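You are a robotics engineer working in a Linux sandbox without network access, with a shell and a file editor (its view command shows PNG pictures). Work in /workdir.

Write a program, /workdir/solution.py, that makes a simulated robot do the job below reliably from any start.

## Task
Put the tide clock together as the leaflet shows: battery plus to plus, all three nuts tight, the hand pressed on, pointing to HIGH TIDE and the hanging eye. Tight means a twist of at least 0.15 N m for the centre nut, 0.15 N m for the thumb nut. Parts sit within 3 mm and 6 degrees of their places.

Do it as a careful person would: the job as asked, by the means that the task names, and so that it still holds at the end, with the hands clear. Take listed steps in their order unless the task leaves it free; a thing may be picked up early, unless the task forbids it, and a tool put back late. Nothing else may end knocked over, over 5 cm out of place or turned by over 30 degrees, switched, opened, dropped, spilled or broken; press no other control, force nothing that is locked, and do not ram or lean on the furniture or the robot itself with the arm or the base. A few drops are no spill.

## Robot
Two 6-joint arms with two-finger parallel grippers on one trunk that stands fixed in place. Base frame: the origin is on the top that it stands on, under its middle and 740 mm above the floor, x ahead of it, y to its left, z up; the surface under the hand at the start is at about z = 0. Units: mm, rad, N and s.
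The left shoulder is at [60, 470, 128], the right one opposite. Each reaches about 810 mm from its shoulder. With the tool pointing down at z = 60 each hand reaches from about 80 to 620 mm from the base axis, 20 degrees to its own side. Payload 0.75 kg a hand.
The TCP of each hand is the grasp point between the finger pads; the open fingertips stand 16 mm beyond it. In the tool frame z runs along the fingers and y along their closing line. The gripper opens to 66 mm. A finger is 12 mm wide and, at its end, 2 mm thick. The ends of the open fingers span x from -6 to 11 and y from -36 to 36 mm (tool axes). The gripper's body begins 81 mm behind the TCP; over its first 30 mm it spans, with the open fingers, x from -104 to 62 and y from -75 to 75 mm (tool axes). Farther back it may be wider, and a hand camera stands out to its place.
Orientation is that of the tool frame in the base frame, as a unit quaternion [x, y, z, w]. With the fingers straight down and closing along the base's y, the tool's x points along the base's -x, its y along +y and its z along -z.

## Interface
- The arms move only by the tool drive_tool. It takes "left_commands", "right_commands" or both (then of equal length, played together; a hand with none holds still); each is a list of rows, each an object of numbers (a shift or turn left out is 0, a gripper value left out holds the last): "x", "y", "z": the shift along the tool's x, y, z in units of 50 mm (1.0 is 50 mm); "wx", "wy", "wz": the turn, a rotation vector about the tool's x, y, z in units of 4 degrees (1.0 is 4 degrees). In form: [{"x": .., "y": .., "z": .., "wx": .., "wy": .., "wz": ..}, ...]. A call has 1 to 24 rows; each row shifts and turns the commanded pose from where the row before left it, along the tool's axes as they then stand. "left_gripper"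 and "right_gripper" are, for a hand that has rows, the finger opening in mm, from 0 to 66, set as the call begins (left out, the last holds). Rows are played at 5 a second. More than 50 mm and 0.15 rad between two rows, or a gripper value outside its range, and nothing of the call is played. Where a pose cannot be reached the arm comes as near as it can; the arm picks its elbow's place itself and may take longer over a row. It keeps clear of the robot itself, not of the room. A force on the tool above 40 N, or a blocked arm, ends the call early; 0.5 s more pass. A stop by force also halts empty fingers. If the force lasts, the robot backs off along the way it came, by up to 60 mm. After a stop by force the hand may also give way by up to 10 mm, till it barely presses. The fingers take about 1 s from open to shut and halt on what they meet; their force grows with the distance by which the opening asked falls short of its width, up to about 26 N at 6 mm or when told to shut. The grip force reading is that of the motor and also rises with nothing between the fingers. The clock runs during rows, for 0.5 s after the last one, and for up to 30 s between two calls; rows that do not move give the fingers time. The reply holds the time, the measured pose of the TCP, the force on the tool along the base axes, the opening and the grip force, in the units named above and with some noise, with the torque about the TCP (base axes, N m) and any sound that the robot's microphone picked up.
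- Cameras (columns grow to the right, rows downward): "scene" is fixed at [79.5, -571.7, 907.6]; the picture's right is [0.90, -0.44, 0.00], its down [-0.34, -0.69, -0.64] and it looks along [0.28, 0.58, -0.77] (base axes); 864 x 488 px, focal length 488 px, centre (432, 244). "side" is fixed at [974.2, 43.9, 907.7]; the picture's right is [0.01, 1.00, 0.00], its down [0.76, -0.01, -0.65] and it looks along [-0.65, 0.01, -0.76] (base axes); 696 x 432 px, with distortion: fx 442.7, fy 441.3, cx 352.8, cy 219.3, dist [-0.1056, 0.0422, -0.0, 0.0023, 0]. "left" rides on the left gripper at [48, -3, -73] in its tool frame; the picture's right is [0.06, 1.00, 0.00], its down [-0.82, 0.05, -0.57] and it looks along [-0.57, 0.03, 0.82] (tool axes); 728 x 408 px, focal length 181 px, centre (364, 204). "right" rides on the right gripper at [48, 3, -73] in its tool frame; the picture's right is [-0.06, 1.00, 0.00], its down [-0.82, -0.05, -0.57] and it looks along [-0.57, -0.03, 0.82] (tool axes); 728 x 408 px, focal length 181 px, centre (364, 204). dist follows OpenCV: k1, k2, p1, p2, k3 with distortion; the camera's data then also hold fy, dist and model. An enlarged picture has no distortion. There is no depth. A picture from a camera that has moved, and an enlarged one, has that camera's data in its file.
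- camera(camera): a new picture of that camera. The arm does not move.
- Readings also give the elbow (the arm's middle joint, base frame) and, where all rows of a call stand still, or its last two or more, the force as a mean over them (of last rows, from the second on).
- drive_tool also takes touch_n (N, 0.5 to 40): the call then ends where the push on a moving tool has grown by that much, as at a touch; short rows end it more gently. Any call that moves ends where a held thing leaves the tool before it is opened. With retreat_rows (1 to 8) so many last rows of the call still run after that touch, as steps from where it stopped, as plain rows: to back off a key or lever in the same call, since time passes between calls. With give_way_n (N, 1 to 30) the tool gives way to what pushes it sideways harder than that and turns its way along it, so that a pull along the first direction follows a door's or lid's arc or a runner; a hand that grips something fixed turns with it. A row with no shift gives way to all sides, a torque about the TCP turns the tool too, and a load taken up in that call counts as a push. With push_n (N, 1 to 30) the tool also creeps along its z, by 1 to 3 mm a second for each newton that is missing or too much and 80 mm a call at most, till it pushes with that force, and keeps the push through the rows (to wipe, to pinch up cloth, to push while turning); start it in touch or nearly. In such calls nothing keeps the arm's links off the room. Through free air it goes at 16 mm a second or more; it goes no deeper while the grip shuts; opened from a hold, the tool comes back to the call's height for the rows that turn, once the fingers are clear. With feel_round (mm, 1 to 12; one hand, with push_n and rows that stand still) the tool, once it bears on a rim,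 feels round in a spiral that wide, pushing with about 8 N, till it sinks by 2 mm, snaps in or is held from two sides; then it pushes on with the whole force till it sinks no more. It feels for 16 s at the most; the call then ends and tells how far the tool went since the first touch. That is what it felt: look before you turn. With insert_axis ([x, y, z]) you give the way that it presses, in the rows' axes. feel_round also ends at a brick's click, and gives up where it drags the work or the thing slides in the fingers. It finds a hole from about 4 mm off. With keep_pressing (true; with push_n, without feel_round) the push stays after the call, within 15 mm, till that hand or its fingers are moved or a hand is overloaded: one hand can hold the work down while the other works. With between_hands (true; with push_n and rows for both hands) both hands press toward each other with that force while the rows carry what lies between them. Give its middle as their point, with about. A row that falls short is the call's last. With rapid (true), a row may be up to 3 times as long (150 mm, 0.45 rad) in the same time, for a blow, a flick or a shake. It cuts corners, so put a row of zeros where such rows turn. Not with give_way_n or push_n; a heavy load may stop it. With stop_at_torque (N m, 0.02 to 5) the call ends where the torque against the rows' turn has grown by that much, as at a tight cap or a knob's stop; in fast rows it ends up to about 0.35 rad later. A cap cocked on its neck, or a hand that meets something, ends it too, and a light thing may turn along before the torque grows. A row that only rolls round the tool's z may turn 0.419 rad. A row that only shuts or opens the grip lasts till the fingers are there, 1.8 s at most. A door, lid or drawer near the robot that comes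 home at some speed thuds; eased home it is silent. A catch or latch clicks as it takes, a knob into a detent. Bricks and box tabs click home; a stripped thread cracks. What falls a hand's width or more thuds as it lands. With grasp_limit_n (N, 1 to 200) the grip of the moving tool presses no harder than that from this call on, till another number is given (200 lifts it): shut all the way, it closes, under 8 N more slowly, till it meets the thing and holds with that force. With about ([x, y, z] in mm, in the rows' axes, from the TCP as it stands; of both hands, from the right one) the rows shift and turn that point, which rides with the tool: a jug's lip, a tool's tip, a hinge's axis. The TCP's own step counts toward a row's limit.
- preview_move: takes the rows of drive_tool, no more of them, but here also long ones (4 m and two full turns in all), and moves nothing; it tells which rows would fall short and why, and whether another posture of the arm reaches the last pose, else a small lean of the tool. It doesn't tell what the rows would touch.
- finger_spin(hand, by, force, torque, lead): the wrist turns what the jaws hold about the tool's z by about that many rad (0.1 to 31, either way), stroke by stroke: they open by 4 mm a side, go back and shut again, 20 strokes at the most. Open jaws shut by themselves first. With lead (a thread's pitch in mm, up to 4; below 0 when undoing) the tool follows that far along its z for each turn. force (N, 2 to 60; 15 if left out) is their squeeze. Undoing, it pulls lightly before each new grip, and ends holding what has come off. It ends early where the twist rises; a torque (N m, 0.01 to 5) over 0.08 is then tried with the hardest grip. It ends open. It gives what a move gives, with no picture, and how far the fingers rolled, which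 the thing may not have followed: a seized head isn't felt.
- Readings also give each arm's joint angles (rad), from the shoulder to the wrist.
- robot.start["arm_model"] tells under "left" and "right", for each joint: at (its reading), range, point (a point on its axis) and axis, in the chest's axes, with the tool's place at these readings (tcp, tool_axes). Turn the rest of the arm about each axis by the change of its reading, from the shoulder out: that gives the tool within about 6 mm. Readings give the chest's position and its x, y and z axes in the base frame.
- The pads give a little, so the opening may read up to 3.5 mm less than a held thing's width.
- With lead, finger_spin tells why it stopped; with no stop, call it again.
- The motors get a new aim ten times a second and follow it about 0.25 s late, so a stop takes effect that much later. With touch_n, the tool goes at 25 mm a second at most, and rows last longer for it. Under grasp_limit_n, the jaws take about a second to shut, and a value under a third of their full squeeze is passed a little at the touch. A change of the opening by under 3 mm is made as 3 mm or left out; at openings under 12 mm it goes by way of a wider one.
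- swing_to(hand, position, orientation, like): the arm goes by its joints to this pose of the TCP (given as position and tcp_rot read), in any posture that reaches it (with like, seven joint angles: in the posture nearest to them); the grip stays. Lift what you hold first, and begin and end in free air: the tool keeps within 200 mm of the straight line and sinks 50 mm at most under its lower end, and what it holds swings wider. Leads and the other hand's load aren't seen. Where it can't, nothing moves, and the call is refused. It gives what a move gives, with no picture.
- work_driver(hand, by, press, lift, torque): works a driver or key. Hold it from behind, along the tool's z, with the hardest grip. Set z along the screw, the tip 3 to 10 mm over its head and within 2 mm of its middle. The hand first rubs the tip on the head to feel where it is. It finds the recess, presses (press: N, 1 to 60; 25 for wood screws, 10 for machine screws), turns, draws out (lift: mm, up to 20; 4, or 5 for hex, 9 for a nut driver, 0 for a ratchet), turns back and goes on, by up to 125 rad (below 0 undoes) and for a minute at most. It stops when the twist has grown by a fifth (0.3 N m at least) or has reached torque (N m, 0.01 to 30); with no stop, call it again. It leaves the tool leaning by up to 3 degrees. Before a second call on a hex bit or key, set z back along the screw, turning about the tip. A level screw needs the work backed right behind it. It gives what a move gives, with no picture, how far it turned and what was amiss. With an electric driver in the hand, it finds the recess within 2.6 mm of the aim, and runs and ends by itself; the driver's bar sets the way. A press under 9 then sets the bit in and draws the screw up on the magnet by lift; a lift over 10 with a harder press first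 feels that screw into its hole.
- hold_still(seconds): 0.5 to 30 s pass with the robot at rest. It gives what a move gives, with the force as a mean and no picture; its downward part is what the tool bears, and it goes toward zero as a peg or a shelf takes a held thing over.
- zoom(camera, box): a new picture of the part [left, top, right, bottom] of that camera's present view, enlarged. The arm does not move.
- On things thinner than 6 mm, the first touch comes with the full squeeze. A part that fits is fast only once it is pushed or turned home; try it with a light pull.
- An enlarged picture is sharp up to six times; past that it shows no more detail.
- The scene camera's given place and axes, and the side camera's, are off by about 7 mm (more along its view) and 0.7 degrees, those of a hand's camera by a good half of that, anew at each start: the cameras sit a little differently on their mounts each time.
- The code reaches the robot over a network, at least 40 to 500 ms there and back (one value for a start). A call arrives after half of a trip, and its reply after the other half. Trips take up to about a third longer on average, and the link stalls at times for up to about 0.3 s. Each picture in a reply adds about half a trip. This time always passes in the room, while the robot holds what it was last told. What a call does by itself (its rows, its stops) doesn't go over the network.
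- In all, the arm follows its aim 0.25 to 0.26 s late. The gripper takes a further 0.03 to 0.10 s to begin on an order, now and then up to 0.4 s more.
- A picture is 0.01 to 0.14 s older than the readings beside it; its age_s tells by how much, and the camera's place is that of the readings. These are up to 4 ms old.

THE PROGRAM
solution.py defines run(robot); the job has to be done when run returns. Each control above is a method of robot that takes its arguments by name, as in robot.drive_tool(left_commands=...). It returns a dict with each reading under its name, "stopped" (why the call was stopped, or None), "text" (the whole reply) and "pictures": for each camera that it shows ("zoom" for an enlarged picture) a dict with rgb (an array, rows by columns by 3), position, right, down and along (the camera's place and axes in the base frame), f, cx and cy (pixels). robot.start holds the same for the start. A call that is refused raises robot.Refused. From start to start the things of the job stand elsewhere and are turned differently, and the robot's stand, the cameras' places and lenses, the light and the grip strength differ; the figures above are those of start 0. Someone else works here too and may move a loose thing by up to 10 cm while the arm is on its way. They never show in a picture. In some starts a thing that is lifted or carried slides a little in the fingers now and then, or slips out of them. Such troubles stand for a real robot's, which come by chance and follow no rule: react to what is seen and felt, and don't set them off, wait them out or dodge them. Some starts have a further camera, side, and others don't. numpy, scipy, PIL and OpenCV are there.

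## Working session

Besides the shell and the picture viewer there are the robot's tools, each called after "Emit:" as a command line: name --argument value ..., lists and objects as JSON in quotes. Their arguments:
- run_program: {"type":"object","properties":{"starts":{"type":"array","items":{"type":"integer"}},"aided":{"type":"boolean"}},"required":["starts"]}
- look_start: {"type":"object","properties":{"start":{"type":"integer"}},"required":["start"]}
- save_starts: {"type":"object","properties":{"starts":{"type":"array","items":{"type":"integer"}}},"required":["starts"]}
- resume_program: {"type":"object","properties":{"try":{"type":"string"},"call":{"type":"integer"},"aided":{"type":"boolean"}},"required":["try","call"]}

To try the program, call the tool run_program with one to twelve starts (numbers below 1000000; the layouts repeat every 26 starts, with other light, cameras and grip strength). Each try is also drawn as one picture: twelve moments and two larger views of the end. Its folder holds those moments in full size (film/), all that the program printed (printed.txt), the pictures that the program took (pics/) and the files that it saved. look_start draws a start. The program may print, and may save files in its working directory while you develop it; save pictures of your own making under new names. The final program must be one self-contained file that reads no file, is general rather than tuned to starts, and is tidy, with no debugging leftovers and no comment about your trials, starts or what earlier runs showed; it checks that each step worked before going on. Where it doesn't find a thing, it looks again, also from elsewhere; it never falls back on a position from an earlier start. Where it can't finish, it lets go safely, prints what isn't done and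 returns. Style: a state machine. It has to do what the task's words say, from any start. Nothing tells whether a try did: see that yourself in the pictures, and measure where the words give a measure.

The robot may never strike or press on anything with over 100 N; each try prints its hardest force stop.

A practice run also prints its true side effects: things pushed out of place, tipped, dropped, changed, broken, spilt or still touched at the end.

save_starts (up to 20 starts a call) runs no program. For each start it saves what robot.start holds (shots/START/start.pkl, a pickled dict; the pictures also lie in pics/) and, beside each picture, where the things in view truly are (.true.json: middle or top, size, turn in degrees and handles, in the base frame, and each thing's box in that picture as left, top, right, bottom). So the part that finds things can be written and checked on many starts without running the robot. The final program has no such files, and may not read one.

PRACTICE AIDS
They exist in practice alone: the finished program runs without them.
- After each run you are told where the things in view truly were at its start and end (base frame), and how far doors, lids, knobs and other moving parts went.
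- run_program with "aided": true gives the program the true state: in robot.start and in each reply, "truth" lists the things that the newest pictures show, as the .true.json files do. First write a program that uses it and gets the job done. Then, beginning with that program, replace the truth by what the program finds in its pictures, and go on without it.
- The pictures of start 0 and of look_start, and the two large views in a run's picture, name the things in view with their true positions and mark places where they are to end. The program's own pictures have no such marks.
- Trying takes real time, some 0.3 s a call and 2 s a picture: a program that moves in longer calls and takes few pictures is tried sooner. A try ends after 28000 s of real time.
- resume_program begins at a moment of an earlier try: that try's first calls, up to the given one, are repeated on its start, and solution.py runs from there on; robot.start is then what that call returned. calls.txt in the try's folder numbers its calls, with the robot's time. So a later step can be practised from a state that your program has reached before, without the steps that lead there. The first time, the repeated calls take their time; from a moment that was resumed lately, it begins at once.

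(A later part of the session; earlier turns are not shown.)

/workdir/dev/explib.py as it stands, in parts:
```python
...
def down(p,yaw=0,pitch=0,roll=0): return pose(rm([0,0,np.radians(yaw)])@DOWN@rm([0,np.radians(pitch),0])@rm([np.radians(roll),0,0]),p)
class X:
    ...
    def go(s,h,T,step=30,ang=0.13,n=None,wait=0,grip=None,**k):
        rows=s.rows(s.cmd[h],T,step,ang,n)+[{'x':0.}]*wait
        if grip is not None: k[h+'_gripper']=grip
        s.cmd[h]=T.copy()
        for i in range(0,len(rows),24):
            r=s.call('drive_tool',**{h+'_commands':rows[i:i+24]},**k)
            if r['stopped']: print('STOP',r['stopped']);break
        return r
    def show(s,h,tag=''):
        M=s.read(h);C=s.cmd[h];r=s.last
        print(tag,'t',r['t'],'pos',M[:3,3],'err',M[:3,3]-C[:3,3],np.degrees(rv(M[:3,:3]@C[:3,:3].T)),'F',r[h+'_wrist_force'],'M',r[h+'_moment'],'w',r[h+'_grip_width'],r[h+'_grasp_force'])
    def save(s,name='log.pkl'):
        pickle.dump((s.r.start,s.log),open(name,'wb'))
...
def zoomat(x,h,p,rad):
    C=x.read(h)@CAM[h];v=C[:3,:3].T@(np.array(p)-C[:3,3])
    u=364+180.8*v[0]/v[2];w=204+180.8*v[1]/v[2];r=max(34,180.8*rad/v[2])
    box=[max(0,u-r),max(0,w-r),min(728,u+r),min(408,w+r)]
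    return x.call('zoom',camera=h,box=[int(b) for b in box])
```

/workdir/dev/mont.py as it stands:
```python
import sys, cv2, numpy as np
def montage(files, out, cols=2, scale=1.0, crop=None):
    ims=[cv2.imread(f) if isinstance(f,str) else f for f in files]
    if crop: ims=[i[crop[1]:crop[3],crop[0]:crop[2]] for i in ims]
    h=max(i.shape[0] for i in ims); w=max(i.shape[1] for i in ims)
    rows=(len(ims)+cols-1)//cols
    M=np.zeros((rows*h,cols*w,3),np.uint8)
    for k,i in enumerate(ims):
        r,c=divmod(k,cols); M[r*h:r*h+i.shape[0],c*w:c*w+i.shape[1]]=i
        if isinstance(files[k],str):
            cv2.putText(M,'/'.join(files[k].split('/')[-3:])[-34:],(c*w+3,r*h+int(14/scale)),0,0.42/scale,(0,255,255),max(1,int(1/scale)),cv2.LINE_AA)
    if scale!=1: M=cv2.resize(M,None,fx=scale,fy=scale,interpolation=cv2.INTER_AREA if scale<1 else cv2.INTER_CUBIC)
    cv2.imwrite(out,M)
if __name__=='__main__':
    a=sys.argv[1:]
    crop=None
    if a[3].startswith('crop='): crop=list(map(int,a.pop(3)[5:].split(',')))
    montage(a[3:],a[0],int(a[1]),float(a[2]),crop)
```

View /workdir/tmp/a.png

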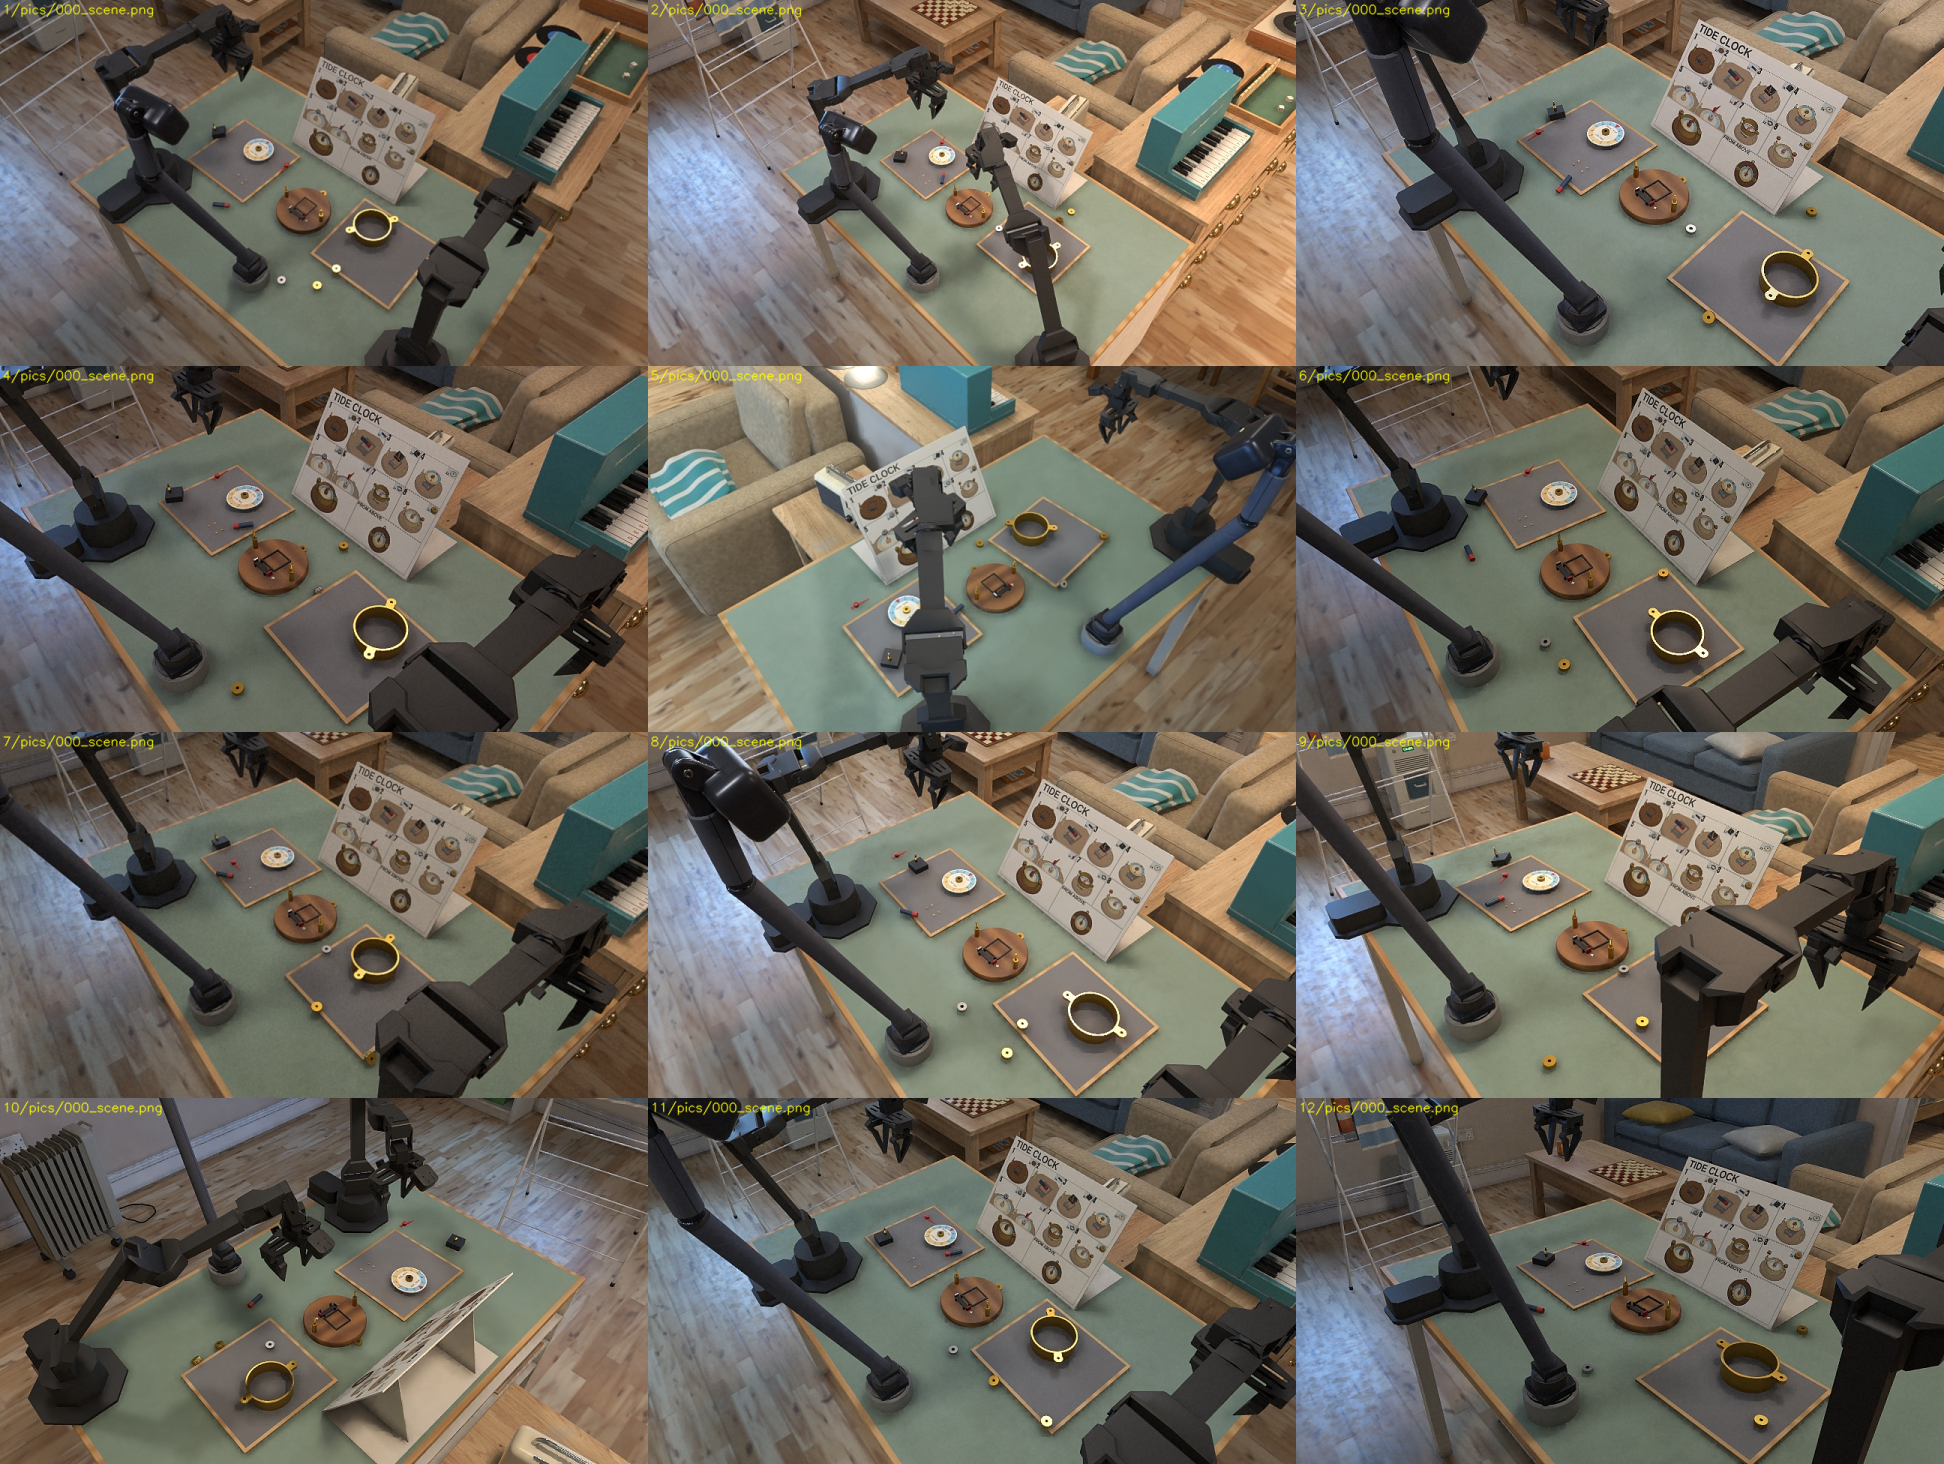

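View /workdir/tmp/b.png

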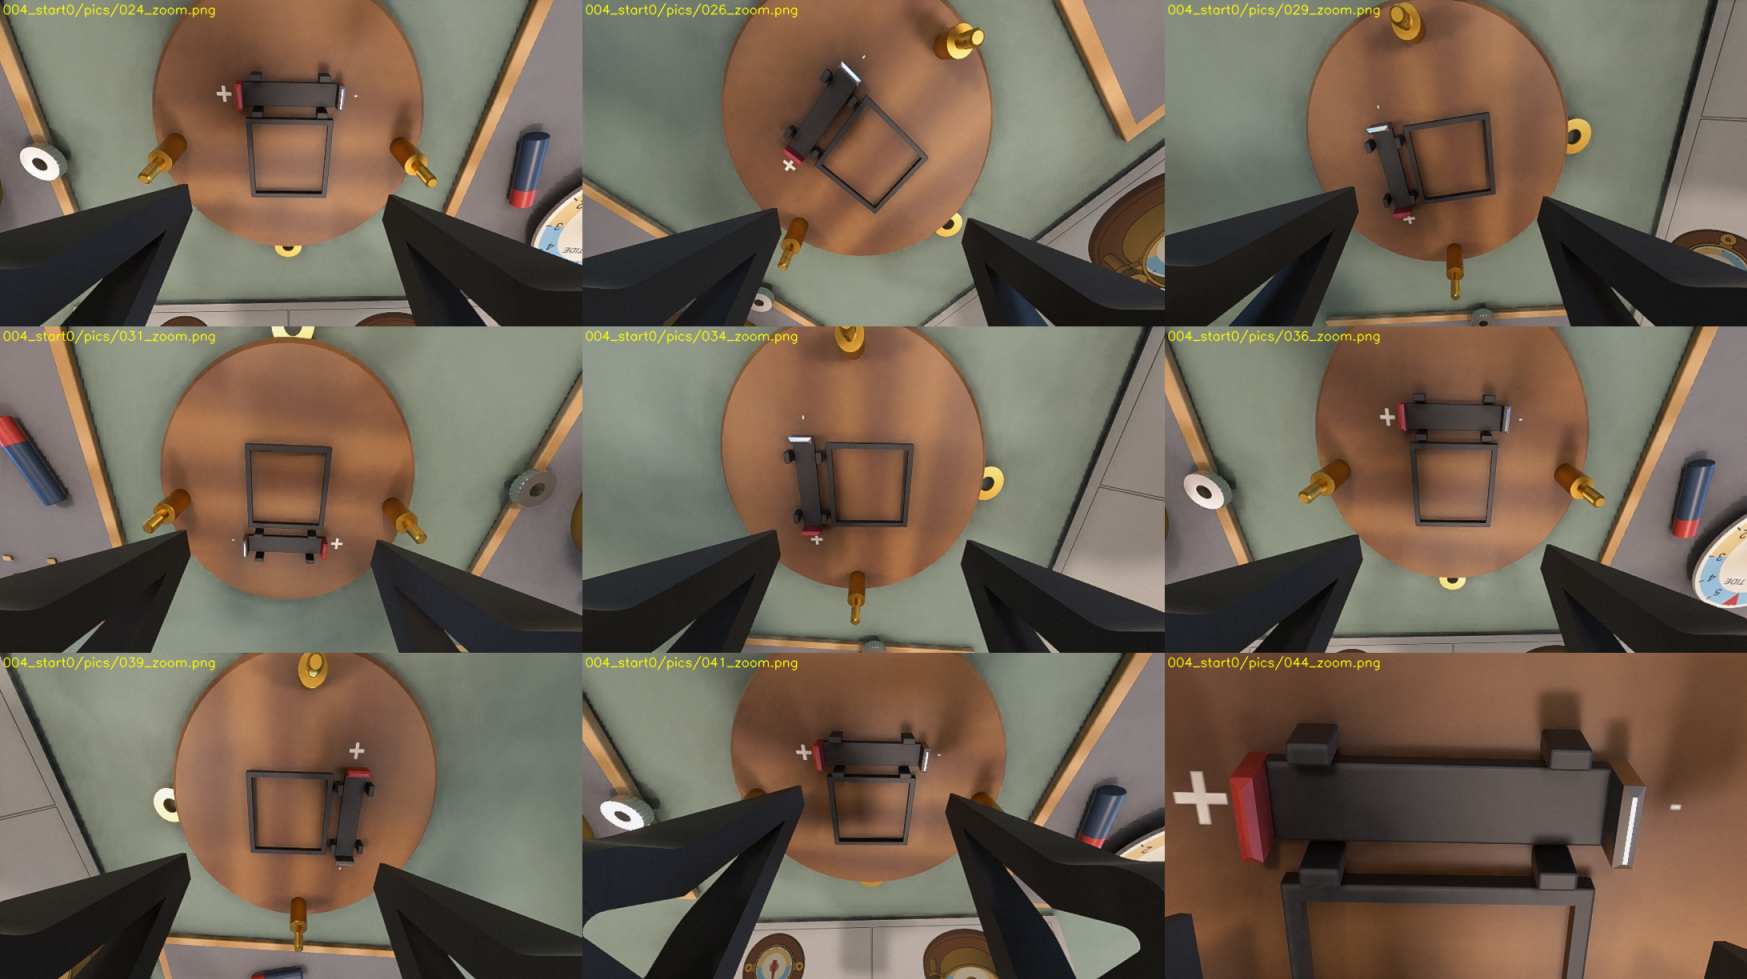

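View /workdir/tmp/c.png

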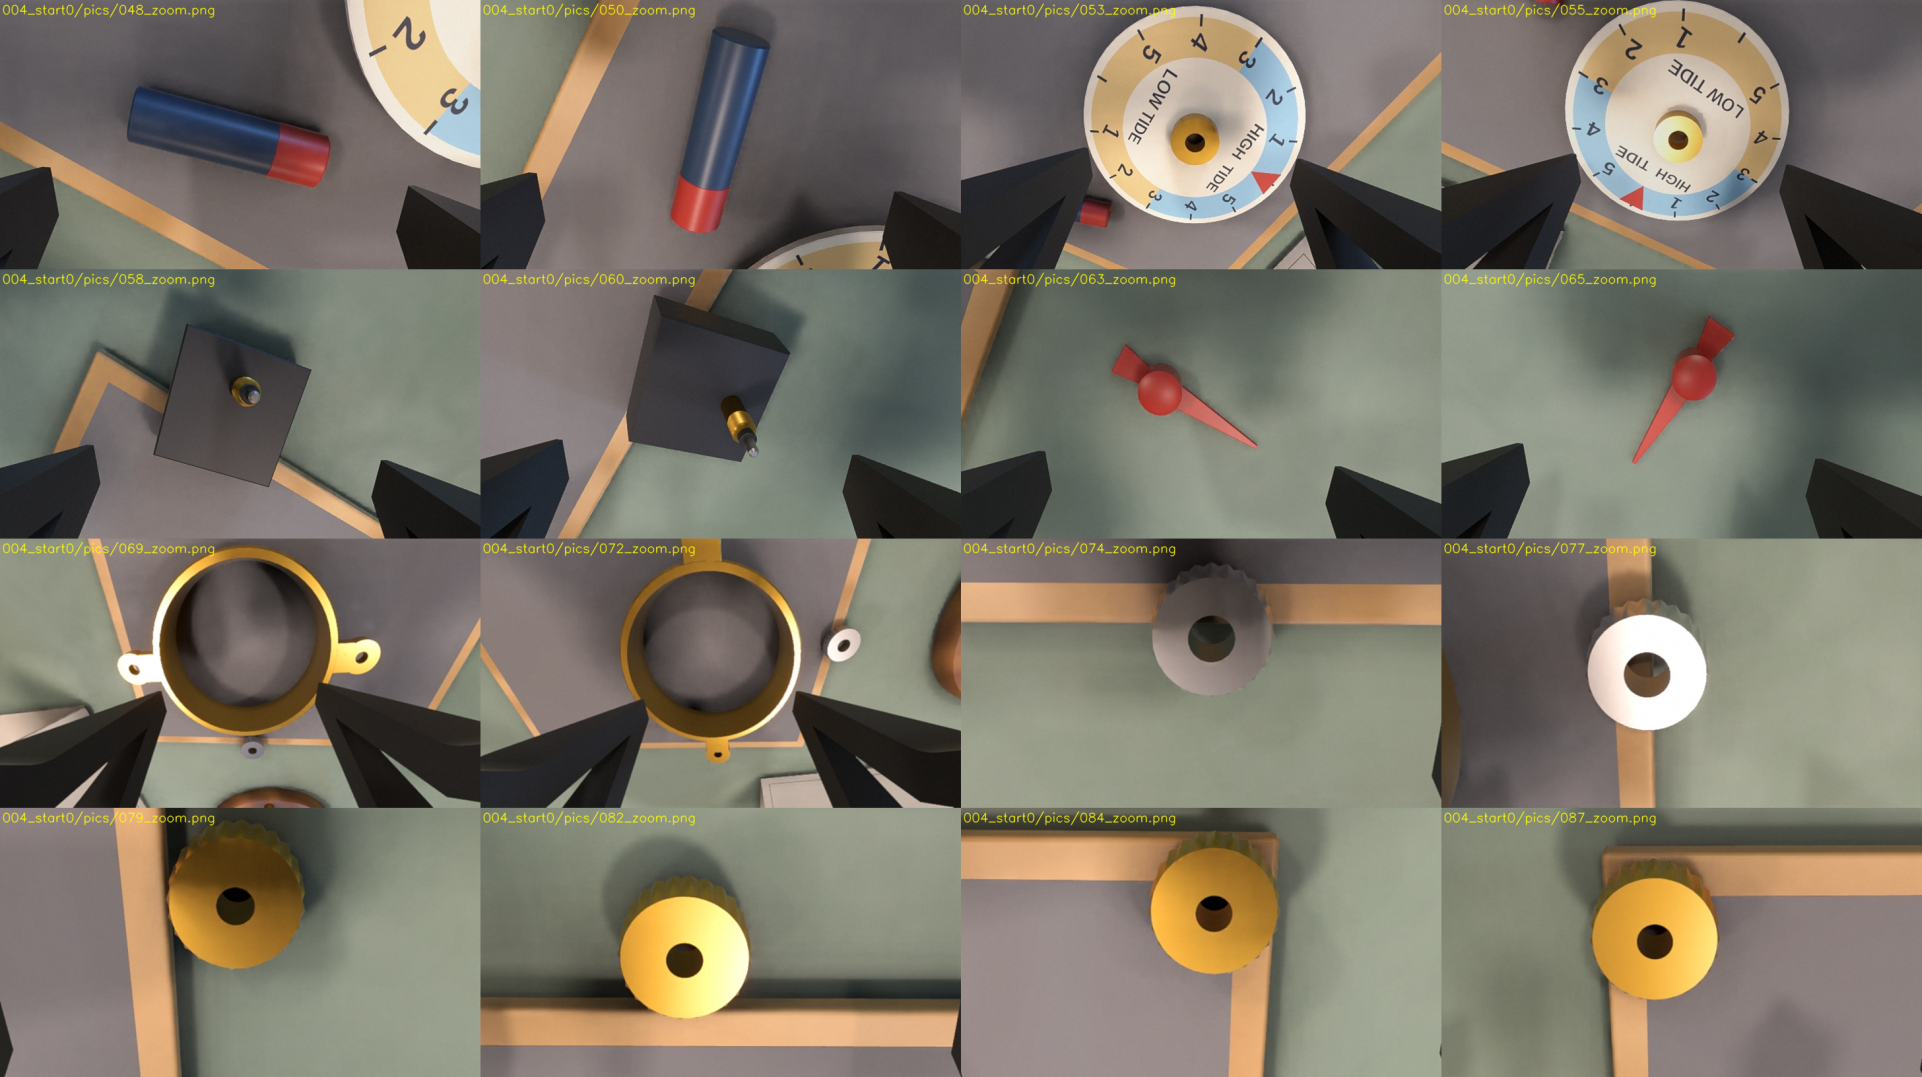

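```bash
cd /workdir; P=runs/004_start0/pics; python3 dev/mont.py tmp/a.png 3 0.7 $P/005_left.png $P/012_left.png $P/019_left.png $P/006_zoom.png $P/013_zoom.png $P/020_zoom.png
cat > dev/e3.py <<'EOF'
def run(robot):
    x=X(robot);h='left'
    def side(h,p,yaw,dist,z,pitch,rad):
        d=np.array([np.cos(np.radians(yaw)),np.sin(np.radians(yaw)),0])
        q=np.array([p[0],p[1],z])-dist*d
        x.go(h,down(q*[1,1,0]+[0,0,130],yaw,pitch));x.go(h,down(q,yaw,pitch),step=15,wait=3);x.show(h)
        zoomat(x,h,p,rad)
    def up(h):
        T=x.cmd[h].copy();T[2,3]=140;x.go(h,T)
    side('left',[527,487,6],-70,80,36,0,45);up('left')
    side('left',[254,509,35],170,50,36,0,45);zoomat(x,'left',[254,515,50],10);up('left')
    side('left',[385,340,24],0,90,44,0,30);zoomat(x,'left',[348,264,15],30);up('left')
    side('left',[344,102,30],0,110,40,0,50);zoomat(x,'left',[310,102,25],20);zoomat(x,'left',[344,172,45],20);up('left')
    side('left',[310,102,25],-90,100,44,0,20);up('left')
    x.go('left',down([380,450,250],0))
    side('right',[357,-56,14],-150,50,40,0,20);zoomat(x,'right',[360,-149,30],50);up('right')
    side('right',[198,-306,15],45,50,38,0,20);up('right')
    side('right',[360,-149,27],90,110,44,0,50);zoomat(x,'right',[290,-149,43],20);up('right')
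    # look at each other's fingers
    x.go('right',down([200,-60,130],90))
    for yaw,g in ((0,24),(-90,24),(-90,0)):
        x.go('left',down([200,130,170],yaw),grip=g,wait=5)
        zoomat(x,'right',[200,130,180],45)
        if g: zoomat(x,'right',[200,130,230],130)
    x.save()
EOF
cat dev/explib.py dev/e3.py > solution.py
```

```text
(no output)
```

View /workdir/tmp/a.png

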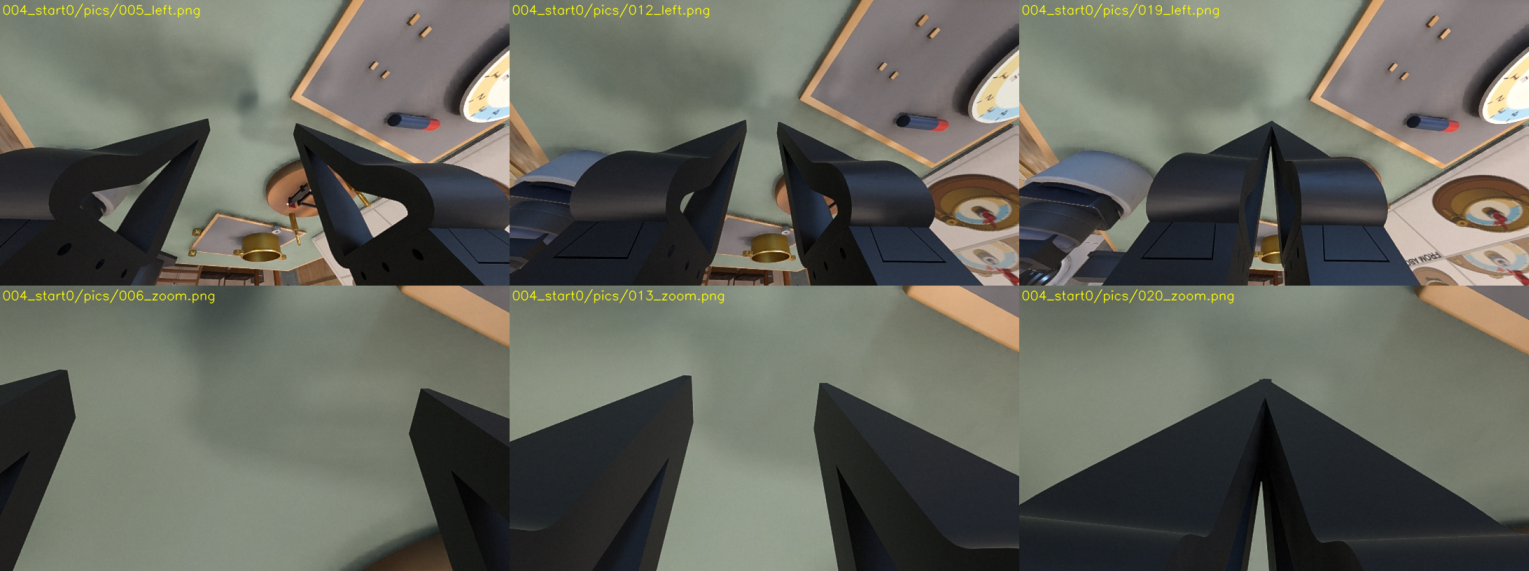

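Emit:
run_program --starts '[0]' --aided true

```text
start 0: the program crashed; ended at 68 s after 42 calls; force stops 0; side effects: none; picture: runs/005_start0/film.png
truly, at the start (base frame, mm): tide clock back middle [344.0, 102.0, 35.0], turned -88.0 degrees; clock movement middle [254.0, 509.0, 30.0], turned -166.0 degrees; tide dial middle [385.0, 340.0, 26.0], turned -90.0 degrees; porthole rim middle [360.0, -149.0, 27.0], turned -180.0 degrees; battery middle [348.0, 264.0, 15.0], turned 18.0 degrees; centre nut middle [357.0, -56.0, 14.0], turned 81.0 degrees; clock hand middle [527.0, 487.0, 6.0], turned -89.0 degrees; thumb nut middle [182.0, -159.0, 7.0], turned -150.0 degrees; thumb nut middle [198.0, -306.0, 15.0], turned 95.0 degrees; movement board middle [335.0, 360.0, 10.0], turned -90.0 degrees; porthole board middle [323.0, -188.0, 4.0], turned -93.0 degrees; tide clock leaflet middle [593.0, 115.0, 133.0], turned -86.0 degrees; toy piano key C5 middle [832.0, -399.0, 119.0], slid to -0.0 (shut 0.0, open 8.0)
truly, at the end (base frame, mm): tide clock back middle [344.0, 102.0, 35.0], turned -88.0 degrees; clock movement middle [254.0, 509.0, 30.0], turned -166.0 degrees; tide dial middle [385.0, 340.0, 26.0], turned -90.0 degrees; porthole rim middle [360.0, -149.0, 27.0], turned -180.0 degrees; battery middle [348.0, 264.0, 15.0], turned 18.0 degrees; centre nut middle [357.0, -56.0, 14.0], turned 81.0 degrees; clock hand middle [527.0, 487.0, 6.0], turned -89.0 degrees; thumb nut middle [182.0, -159.0, 7.0], turned -150.0 degrees; thumb nut middle [198.0, -306.0, 15.0], turned 95.0 degrees; porthole board middle [323.0, -188.0, 4.0], turned -93.0 degrees; movement board middle [335.0, 360.0, 10.0], turned -90.0 degrees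; toy piano key C5 middle [832.0, -399.0, 119.0], slid to -0.0 (shut 0.0, open 8.0); toy piano key C5 sharp middle [846.0, -358.0, 125.0], slid to -0.0 (shut 0.0, open 8.0)
truly, parts that move: toy piano key C5 slides from 0 (shut) to 8 (open) mm: -0 at the start, -0 to -0 on the way, -0 at the end; toy piano key C5 sharp slides from 0 (shut) to 8 (open) mm: -0 at the start, -0 to -0 on the way, -0 at the end
 t 5.5 pos [500.2 561.6  42.1] err [ 0.56 -0.58  6.1 ] [-0.17 -0.44  0.36] F [0.4, 0.0, 1.5] M [0.01, 0.13, -0.01] w 66.0 0.0
 t 14.2 pos [342.  509.5  41.9] err [38.76  9.18  5.9 ] [ 0.16 -0.82 22.4 ] F [0.6, -0.5, 1.4] M [-0.02, 0.13, -0.02] w 66.0 0.1
 t 20.1 pos [344.4 507.2  60.9] err [ 49.4 167.2  16.9] [   1.01    0.68 -168.29] F [0.8, -0.1, 1.7] M [-0.02, 0.11, 0.0] w 66.0 0.0
 t 26.1 pos [340.9 511.4  68.5] err [106.9 409.4  28.5] [   1.01    1.18 -167.82] F [0.0, -0.2, 2.3] M [0.0, 0.16, -0.03] w 66.0 0.0
 t 32.4 pos [339.6 506.2  80.8] err [ 29.6 304.2  36.8] [  0.97   0.09 -78.52] F [0.3, -1.0, 2.1] M [-0.06, 0.15, -0.01] w 66.0 0.0
 t 44.7 pos [402.7 -95.7  53.9] err [  2.4 -64.7  13.9] [-0.07 -0.62 22.57] F [0.4, 0.3, 1.2] M [-0.09, 0.06, 0.02] w 66.0 0.0
 t 50.9 pos [403.1 -95.6  62.3] err [240.46 245.76  24.3 ] [   0.93    0.01 -172.38] F [-0.3, 0.8, 2.3] M [-0.11, 0.08, 0.02] w 66.0 0.1
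 t 57.8 pos [ 217.8 -201.1   68.6] err [-142.2   57.9   24.6] [   0.73    0.24 -172.78] F [0.0, 0.5, 2.4] M [-0.09, 0.06, 0.01] w 66.0 0.0
Traceback (most recent call last):
  File "solution.py", line 71, in run
    zoomat(x,'right',[200,130,180],45)
    ~~~~~~^^^^^^^^^^^^^^^^^^^^^^^^^^^^
  File "solution.py", line 48, in zoomat
    return x.call('zoom',camera=h,box=[int(b) for b in box])
           ~~~~~~^^^^^^^^^^^^^^^^^^^^^^^^^^^^^^^^^^^^^^^^^^^
  File "solution.py", line 18, in call
    r=getattr(s.r,name)(**k)
Refused: 493 is not a number from 0 to 408
```

```bash
cd /workdir; P=runs/005_start0/pics;  F=($(ls $P/*_zoom.png)); python3 dev/mont.py tmp/b.png 3 0.85 ${F[@]:0:9}; python3 dev/mont.py tmp/c.png 3 0.85 ${F[@]:9:12}
```

```text
(no output)
```

View /workdir/tmp/b.png

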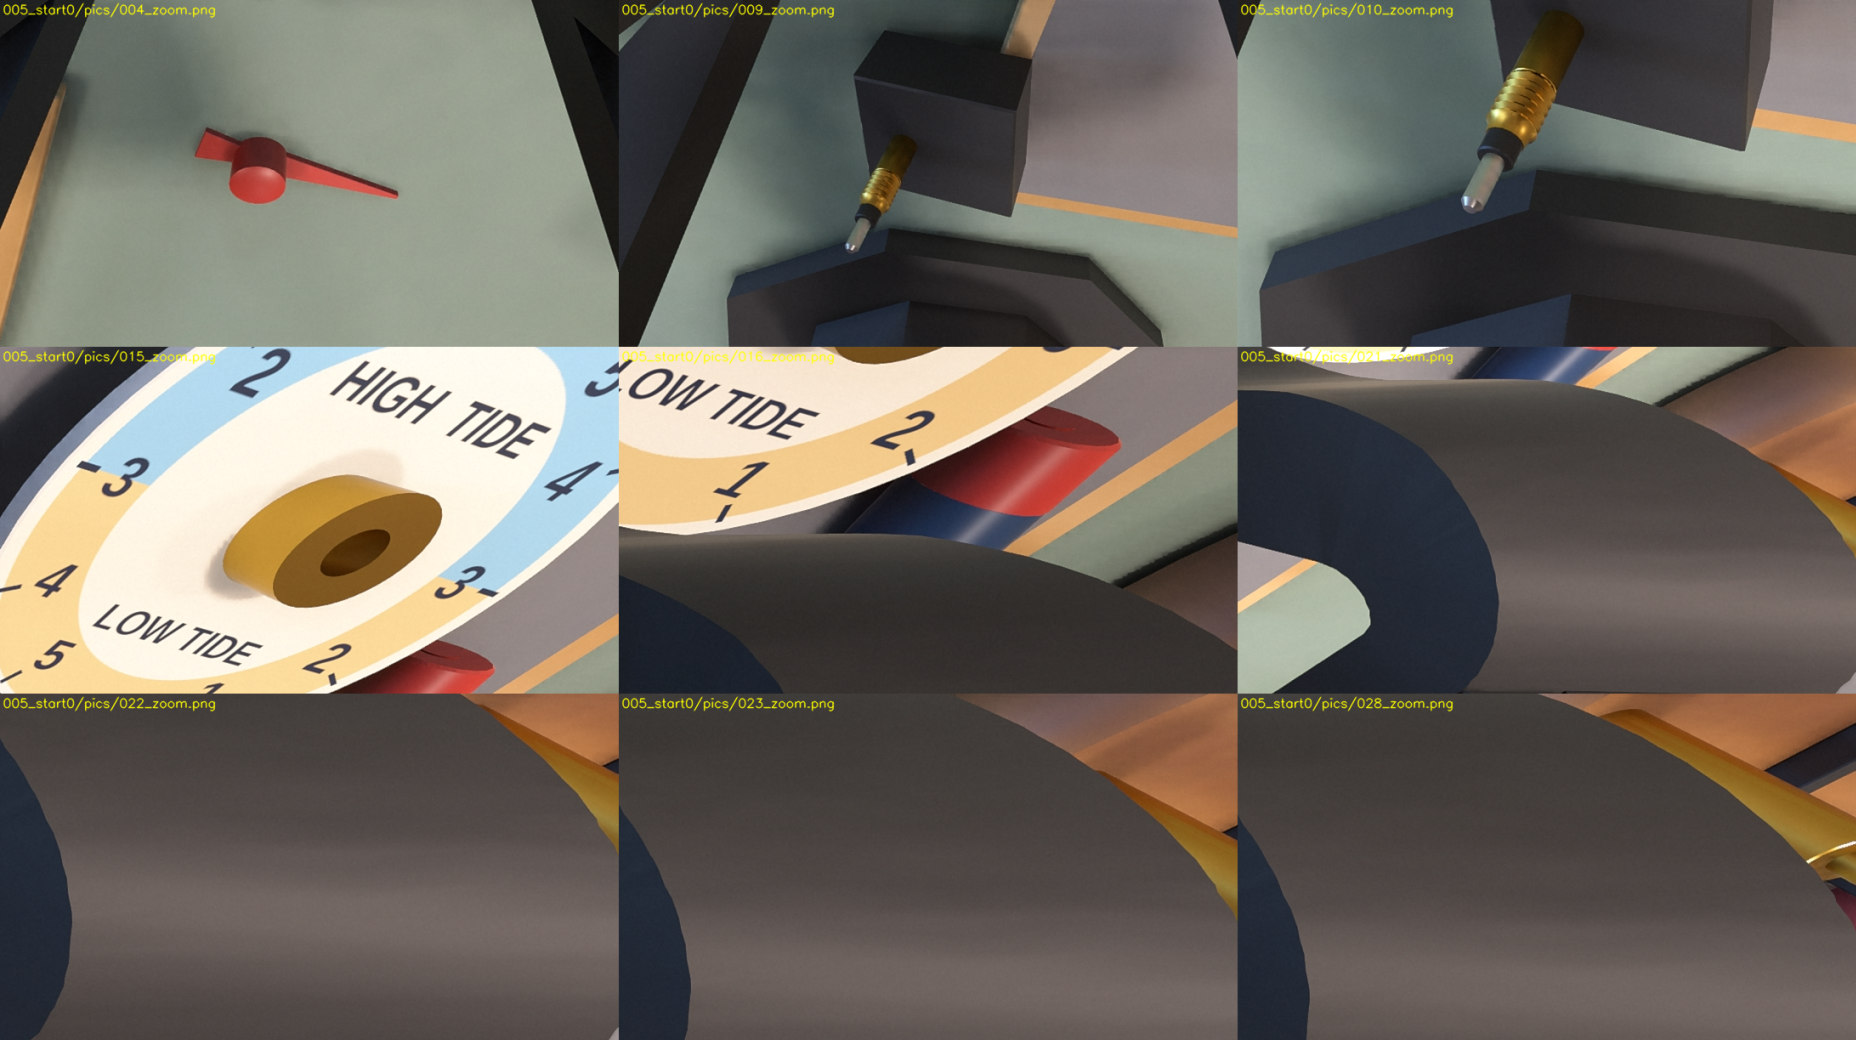

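View /workdir/tmp/c.png

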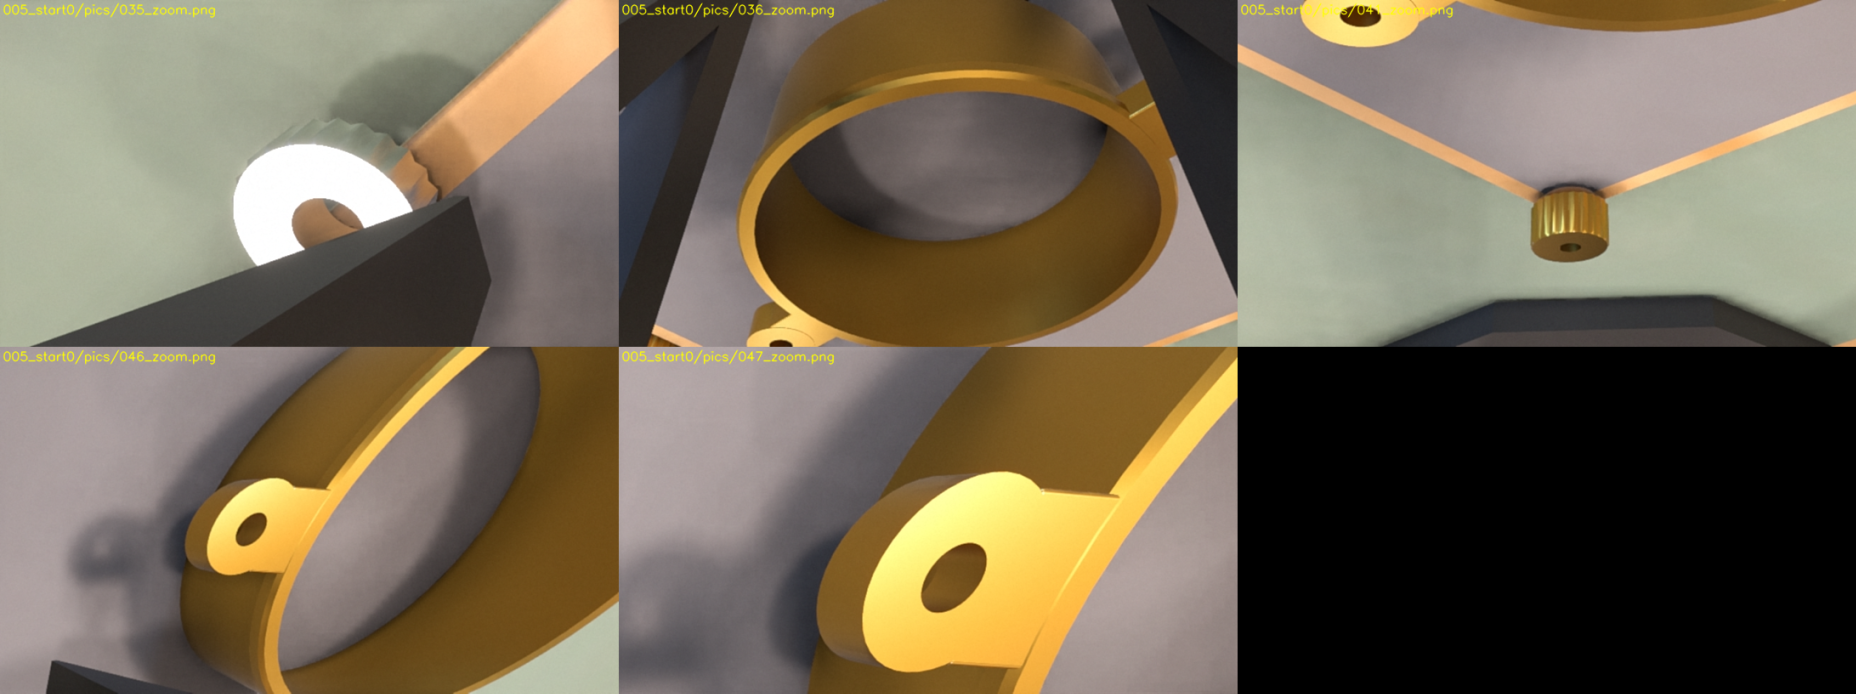

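```bash
cd /workdir; mkdir -p src; cat > src/a_geometry.py <<'EOF'
import cv2
import numpy as np
from scipy.optimize import least_squares
from scipy.spatial.transform import Rotation

# ---------------------------------------------------------------- geometry

X, Y, Z = np.eye(3)
DEG = np.pi / 180
norm = np.linalg.norm


def unit(v):
    return v / norm(v, axis=-1, keepdims=True)


def wrap(angle, period=2 * np.pi):
    return (angle + period / 2) % period - period / 2


def turn(rotvec):
    return cv2.Rodrigues(np.array(rotvec, float))[0]


def rotvec(R):
    return Rotation.from_matrix(R[:3, :3]).as_rotvec()


def pose(R=np.eye(3), p=(0, 0, 0)):
    T = np.eye(4)
    T[:3, :3], T[:3, 3] = R[:3, :3], p
    return T


def shift(x=0, y=0, z=0):
    return pose(p=(x, y, z))


def spin(axis, angle):
    return pose(turn(axis * angle))


def inv(T):
    return pose(T[:3, :3].T, -T[:3, 3] @ T[:3, :3])


def apply(T, points):
    return np.asarray(points, float) @ T[:3, :3].T + T[:3, 3]


def nudge(T, step):
    """T shifted by step[:3] and turned by step[3:], in its own axes."""
    return T @ pose(turn(step[3:]), step[:3])


def between(A, B):
    """The step that nudges A into B."""
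    D = inv(A) @ B
    return np.r_[D[:3, 3], rotvec(D)]


def yaw_of(T):
    return np.arctan2(T[1, 0] - T[0, 1], T[0, 0] + T[1, 1])


def tilt_of(T):
    return np.arccos(np.clip(T[2, 2], -1, 1))


def upright(p, yaw=0.0):
    return pose(turn(Z * yaw), p)


# -------------------------------------------------------------- kinematics

SHOULDER = {"left": np.array([60.0, 470, 128]), "right": np.array([60.0, -470, 128])}
JOINT_SIGNS = {"left": np.array([-1, 1, 1, -1, 1, -1]), "right": np.ones(6)}
UPPER_ARM, FOREARM, HAND_LENGTH = np.array([59.55, 0, 300]), 300.0, 199.7
JOINT_AXES = (Z, Y, Y, Z, Y, Z)
LINKS = (0 * Z, UPPER_ARM, FOREARM * Z, 0 * Z, 0 * Z, HAND_LENGTH * Z)
JOINT_LOW = np.array([-3.0, -1.75, 0.12, -3.0, -1.78, -3.0])
JOINT_HIGH = np.array([3.0, 1.18, 3.0, 3.0, 2.15, 3.0])
DOWN = spin(Y, np.pi)


def link_frames(side, q):
    """The frame at the far end of each link; the last one is the tool's."""
    T, frames = pose(p=SHOULDER[side]), []
    for axis, link, angle in zip(JOINT_AXES, LINKS, q):
        R = turn(axis * angle)
        T = T @ pose(R, R @ link)
        frames.append(T)
    return frames


def forward(side, q):
    return link_frames(side, q)[-1]


def inverse(side, T):
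    """Elbow-up joint angles for a tool pose, or None if it is too far away."""
    wrist = T[:3, 3] - HAND_LENGTH * T[:3, 2] - SHOULDER[side]
    upper, reach = norm(UPPER_ARM), norm(wrist)
    cosine = (reach ** 2 - upper ** 2 - FOREARM ** 2) / (2 * upper * FOREARM)
    if abs(cosine) >= 1:
        return None
    bend, crank = np.arccos(cosine), np.arctan2(UPPER_ARM[0], UPPER_ARM[2])
    waist = np.arctan2(wrist[1], wrist[0])
    shoulder = (np.arctan2(norm(wrist[:2]), wrist[2]) - crank
                - np.arctan2(FOREARM * np.sin(bend), upper + FOREARM * cosine))
    elbow = bend + crank
    W = (turn(Z * waist) @ turn(Y * (shoulder + elbow))).T @ T[:3, :3]
    return np.array([waist, shoulder, elbow, np.arctan2(W[1, 2], W[0, 2]),
                     np.arccos(np.clip(W[2, 2], -1, 1)), np.arctan2(W[2, 1], -W[2, 0])])


def within_limits(q):
    return q is not None and bool(np.all(q > JOINT_LOW) and np.all(q < JOINT_HIGH))
EOF
cat > dev/explib.py <<'EOF'
import pickle, time
np.set_printoptions(precision=2,suppress=True,linewidth=200)
def down(p,yaw=0,pitch=0,roll=0): return upright(p,yaw*DEG)@DOWN@spin(Y,pitch*DEG)@spin(X,roll*DEG)
class XX:
    def __init__(s,robot):
        s.r=robot;s.last=robot.start;s.log=[]
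        s.cmd={h:s.read(h) for h in('left','right')}
    def read(s,h,r=None):
        r=r or s.last
        return pose(Rotation.from_quat(r[h+'_tcp_rot']).as_matrix(),r[h+'_position'])
    def call(s,name,**k):
        r=getattr(s.r,name)(**k)
        if 'left_position' in r: s.last=r
        s.log.append((name,k,r,{h:s.cmd[h].copy() for h in s.cmd}))
        return r
    def play(s,h,Ts,wait=0,grip=None,**k):
        rows=[];A=s.cmd[h]
        for T in Ts:
            d=between(A,T);A=T
            rows.append(dict(zip(('x','y','z','wx','wy','wz'),map(float,np.r_[d[:3]/50,d[3:]/DEG/4]))))
        rows+=[{'x':0.}]*wait
        if grip is not None: k[h+'_gripper']=grip
        s.cmd[h]=A.copy()
        for i in range(0,len(rows),24):
            r=s.call('drive_tool',**{h+'_commands':rows[i:i+24]},**k)
            if r['stopped']: print('STOP',r['stopped']);break
        return r
    def go(s,h,T,step=35,ang=0.13,**k):
        a,b=inverse(h,s.cmd[h]),inverse(h,T)
        if not within_limits(b): print('unreachable',T[:3,3],b);return None
        n=1
        while True:
            Ts=[forward(h,a+(b-a)*i/n) for i in range(n+1)]
            D=np.array([between(A,B) for A,B in zip(Ts,Ts[1:])])
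            m=max(norm(D[:,:3],axis=1).max()/step,norm(D[:,3:],axis=1).max()/ang)
            if m<=1:break
            n=max(n+1,int(n*m))
        return s.play(h,Ts[1:],**k)
    def show(s,h,tag=''):
        M=s.read(h);C=s.cmd[h];r=s.last
        print(tag,'t',r['t'],'pos',M[:3,3],'err',M[:3,3]-C[:3,3],(1000*(inverse(h,M)-inverse(h,C))).round(1),'F',r[h+'_wrist_force'],'w',r[h+'_grip_width'],r[h+'_grasp_force'])
    def save(s,name='log.pkl'):
        pickle.dump((s.r.start,s.log),open(name,'wb'))
CAM={'left':pose(np.array([[0.06,1,0],[-0.82,0.05,-0.57],[-0.57,0.03,0.82]]).T,[48,-3,-73]),'right':pose(np.array([[-0.06,1,0],[-0.82,-0.05,-0.57],[-0.57,-0.03,0.82]]).T,[48,3,-73])}
def zoomat(x,h,p,rad):
    C=x.read(h)@CAM[h];v=C[:3,:3].T@(np.array(p)-C[:3,3])
    u=364+180.8*v[0]/v[2];w=204+180.8*v[1]/v[2];r=max(34,180.8*rad/v[2])
    box=[max(0,u-r),max(0,w-r),min(728,u+r),min(408,w+r)]
    try: return x.call('zoom',camera=h,box=[int(b) for b in box])
    except x.r.Refused as e: print(e)
EOF
cat > dev/e3.py <<'EOF'
def run(robot):
    x=XX(robot);h='left'
    def side(h,p,yaw,dist,z,pitch,rad):
        d=np.array([np.cos(np.radians(yaw)),np.sin(np.radians(yaw)),0])
        q=np.array([p[0],p[1],z])-dist*d
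        x.go(h,down(q*[1,1,0]+[0,0,130],yaw,pitch));x.go(h,down(q,yaw,pitch),step=15,wait=3);x.show(h)
        zoomat(x,h,p,rad)
    def up(h):
        T=x.cmd[h].copy();T[2,3]=140;x.go(h,T)
    side('left',[385,340,24],0,130,48,0,30);up('left')
    side('left',[336,102,30],0,130,40,0,60);zoomat(x,'left',[302,102,25],20);up('left')
    side('left',[336,170,45],-90,100,44,0,40);zoomat(x,'left',[302,102,25],20);up('left')
    x.go('left',down([380,450,250],0))
    side('right',[357,-56,14],10,110,40,0,20);up('right')
    side('right',[290,-149,35],90,100,44,0,20);up('right')
    x.go('right',down([200,-60,130],90))
    for yaw,g in ((0,24),(-90,24),(-90,0)):
        x.go('left',down([200,130,130],yaw),grip=g,wait=5)
        zoomat(x,'right',[200,130,140],45)
        if g: zoomat(x,'right',[200,130,200],130)
    x.go('right',down([300,-400,200],20))
    B=np.array([336,102,30])
    rng=np.random.default_rng(1)
    for h,n in (('left',30),('right',16)):
        i=0
        while i<n:
            if h=='left': p=rng.uniform([150,-20,120],[420,520,260]) if i%2 else B+rng.uniform([-60,-60,85],[40,60,140])
            else: p=rng.uniform([150,-400,120],[420,60,260])
            d=B-p
            yaw=np.degrees(np.arctan2(d[1],d[0]))+rng.uniform(-8,8) if norm(d[:2])>90 else rng.uniform(-180,180)
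            el=np.degrees(np.arctan2(d[:2]@[np.cos(yaw*DEG),np.sin(yaw*DEG)],-d[2]))
            T=down(p,yaw,-max(0,el-rng.uniform(10,40)),rng.uniform(-8,8))
            q=inverse(h,T)
            if not within_limits(q) or q[4]<.4 or abs(q[3])>1.3: continue
            x.go(h,T,wait=4);x.show(h);zoomat(x,h,B,105);i+=1
        x.go(h,down([380,450 if h=='left' else -450,250],0))
    x.save()
EOF
cat src/a_geometry.py dev/explib.py dev/e3.py > solution.py
```

```text
(no output)
```

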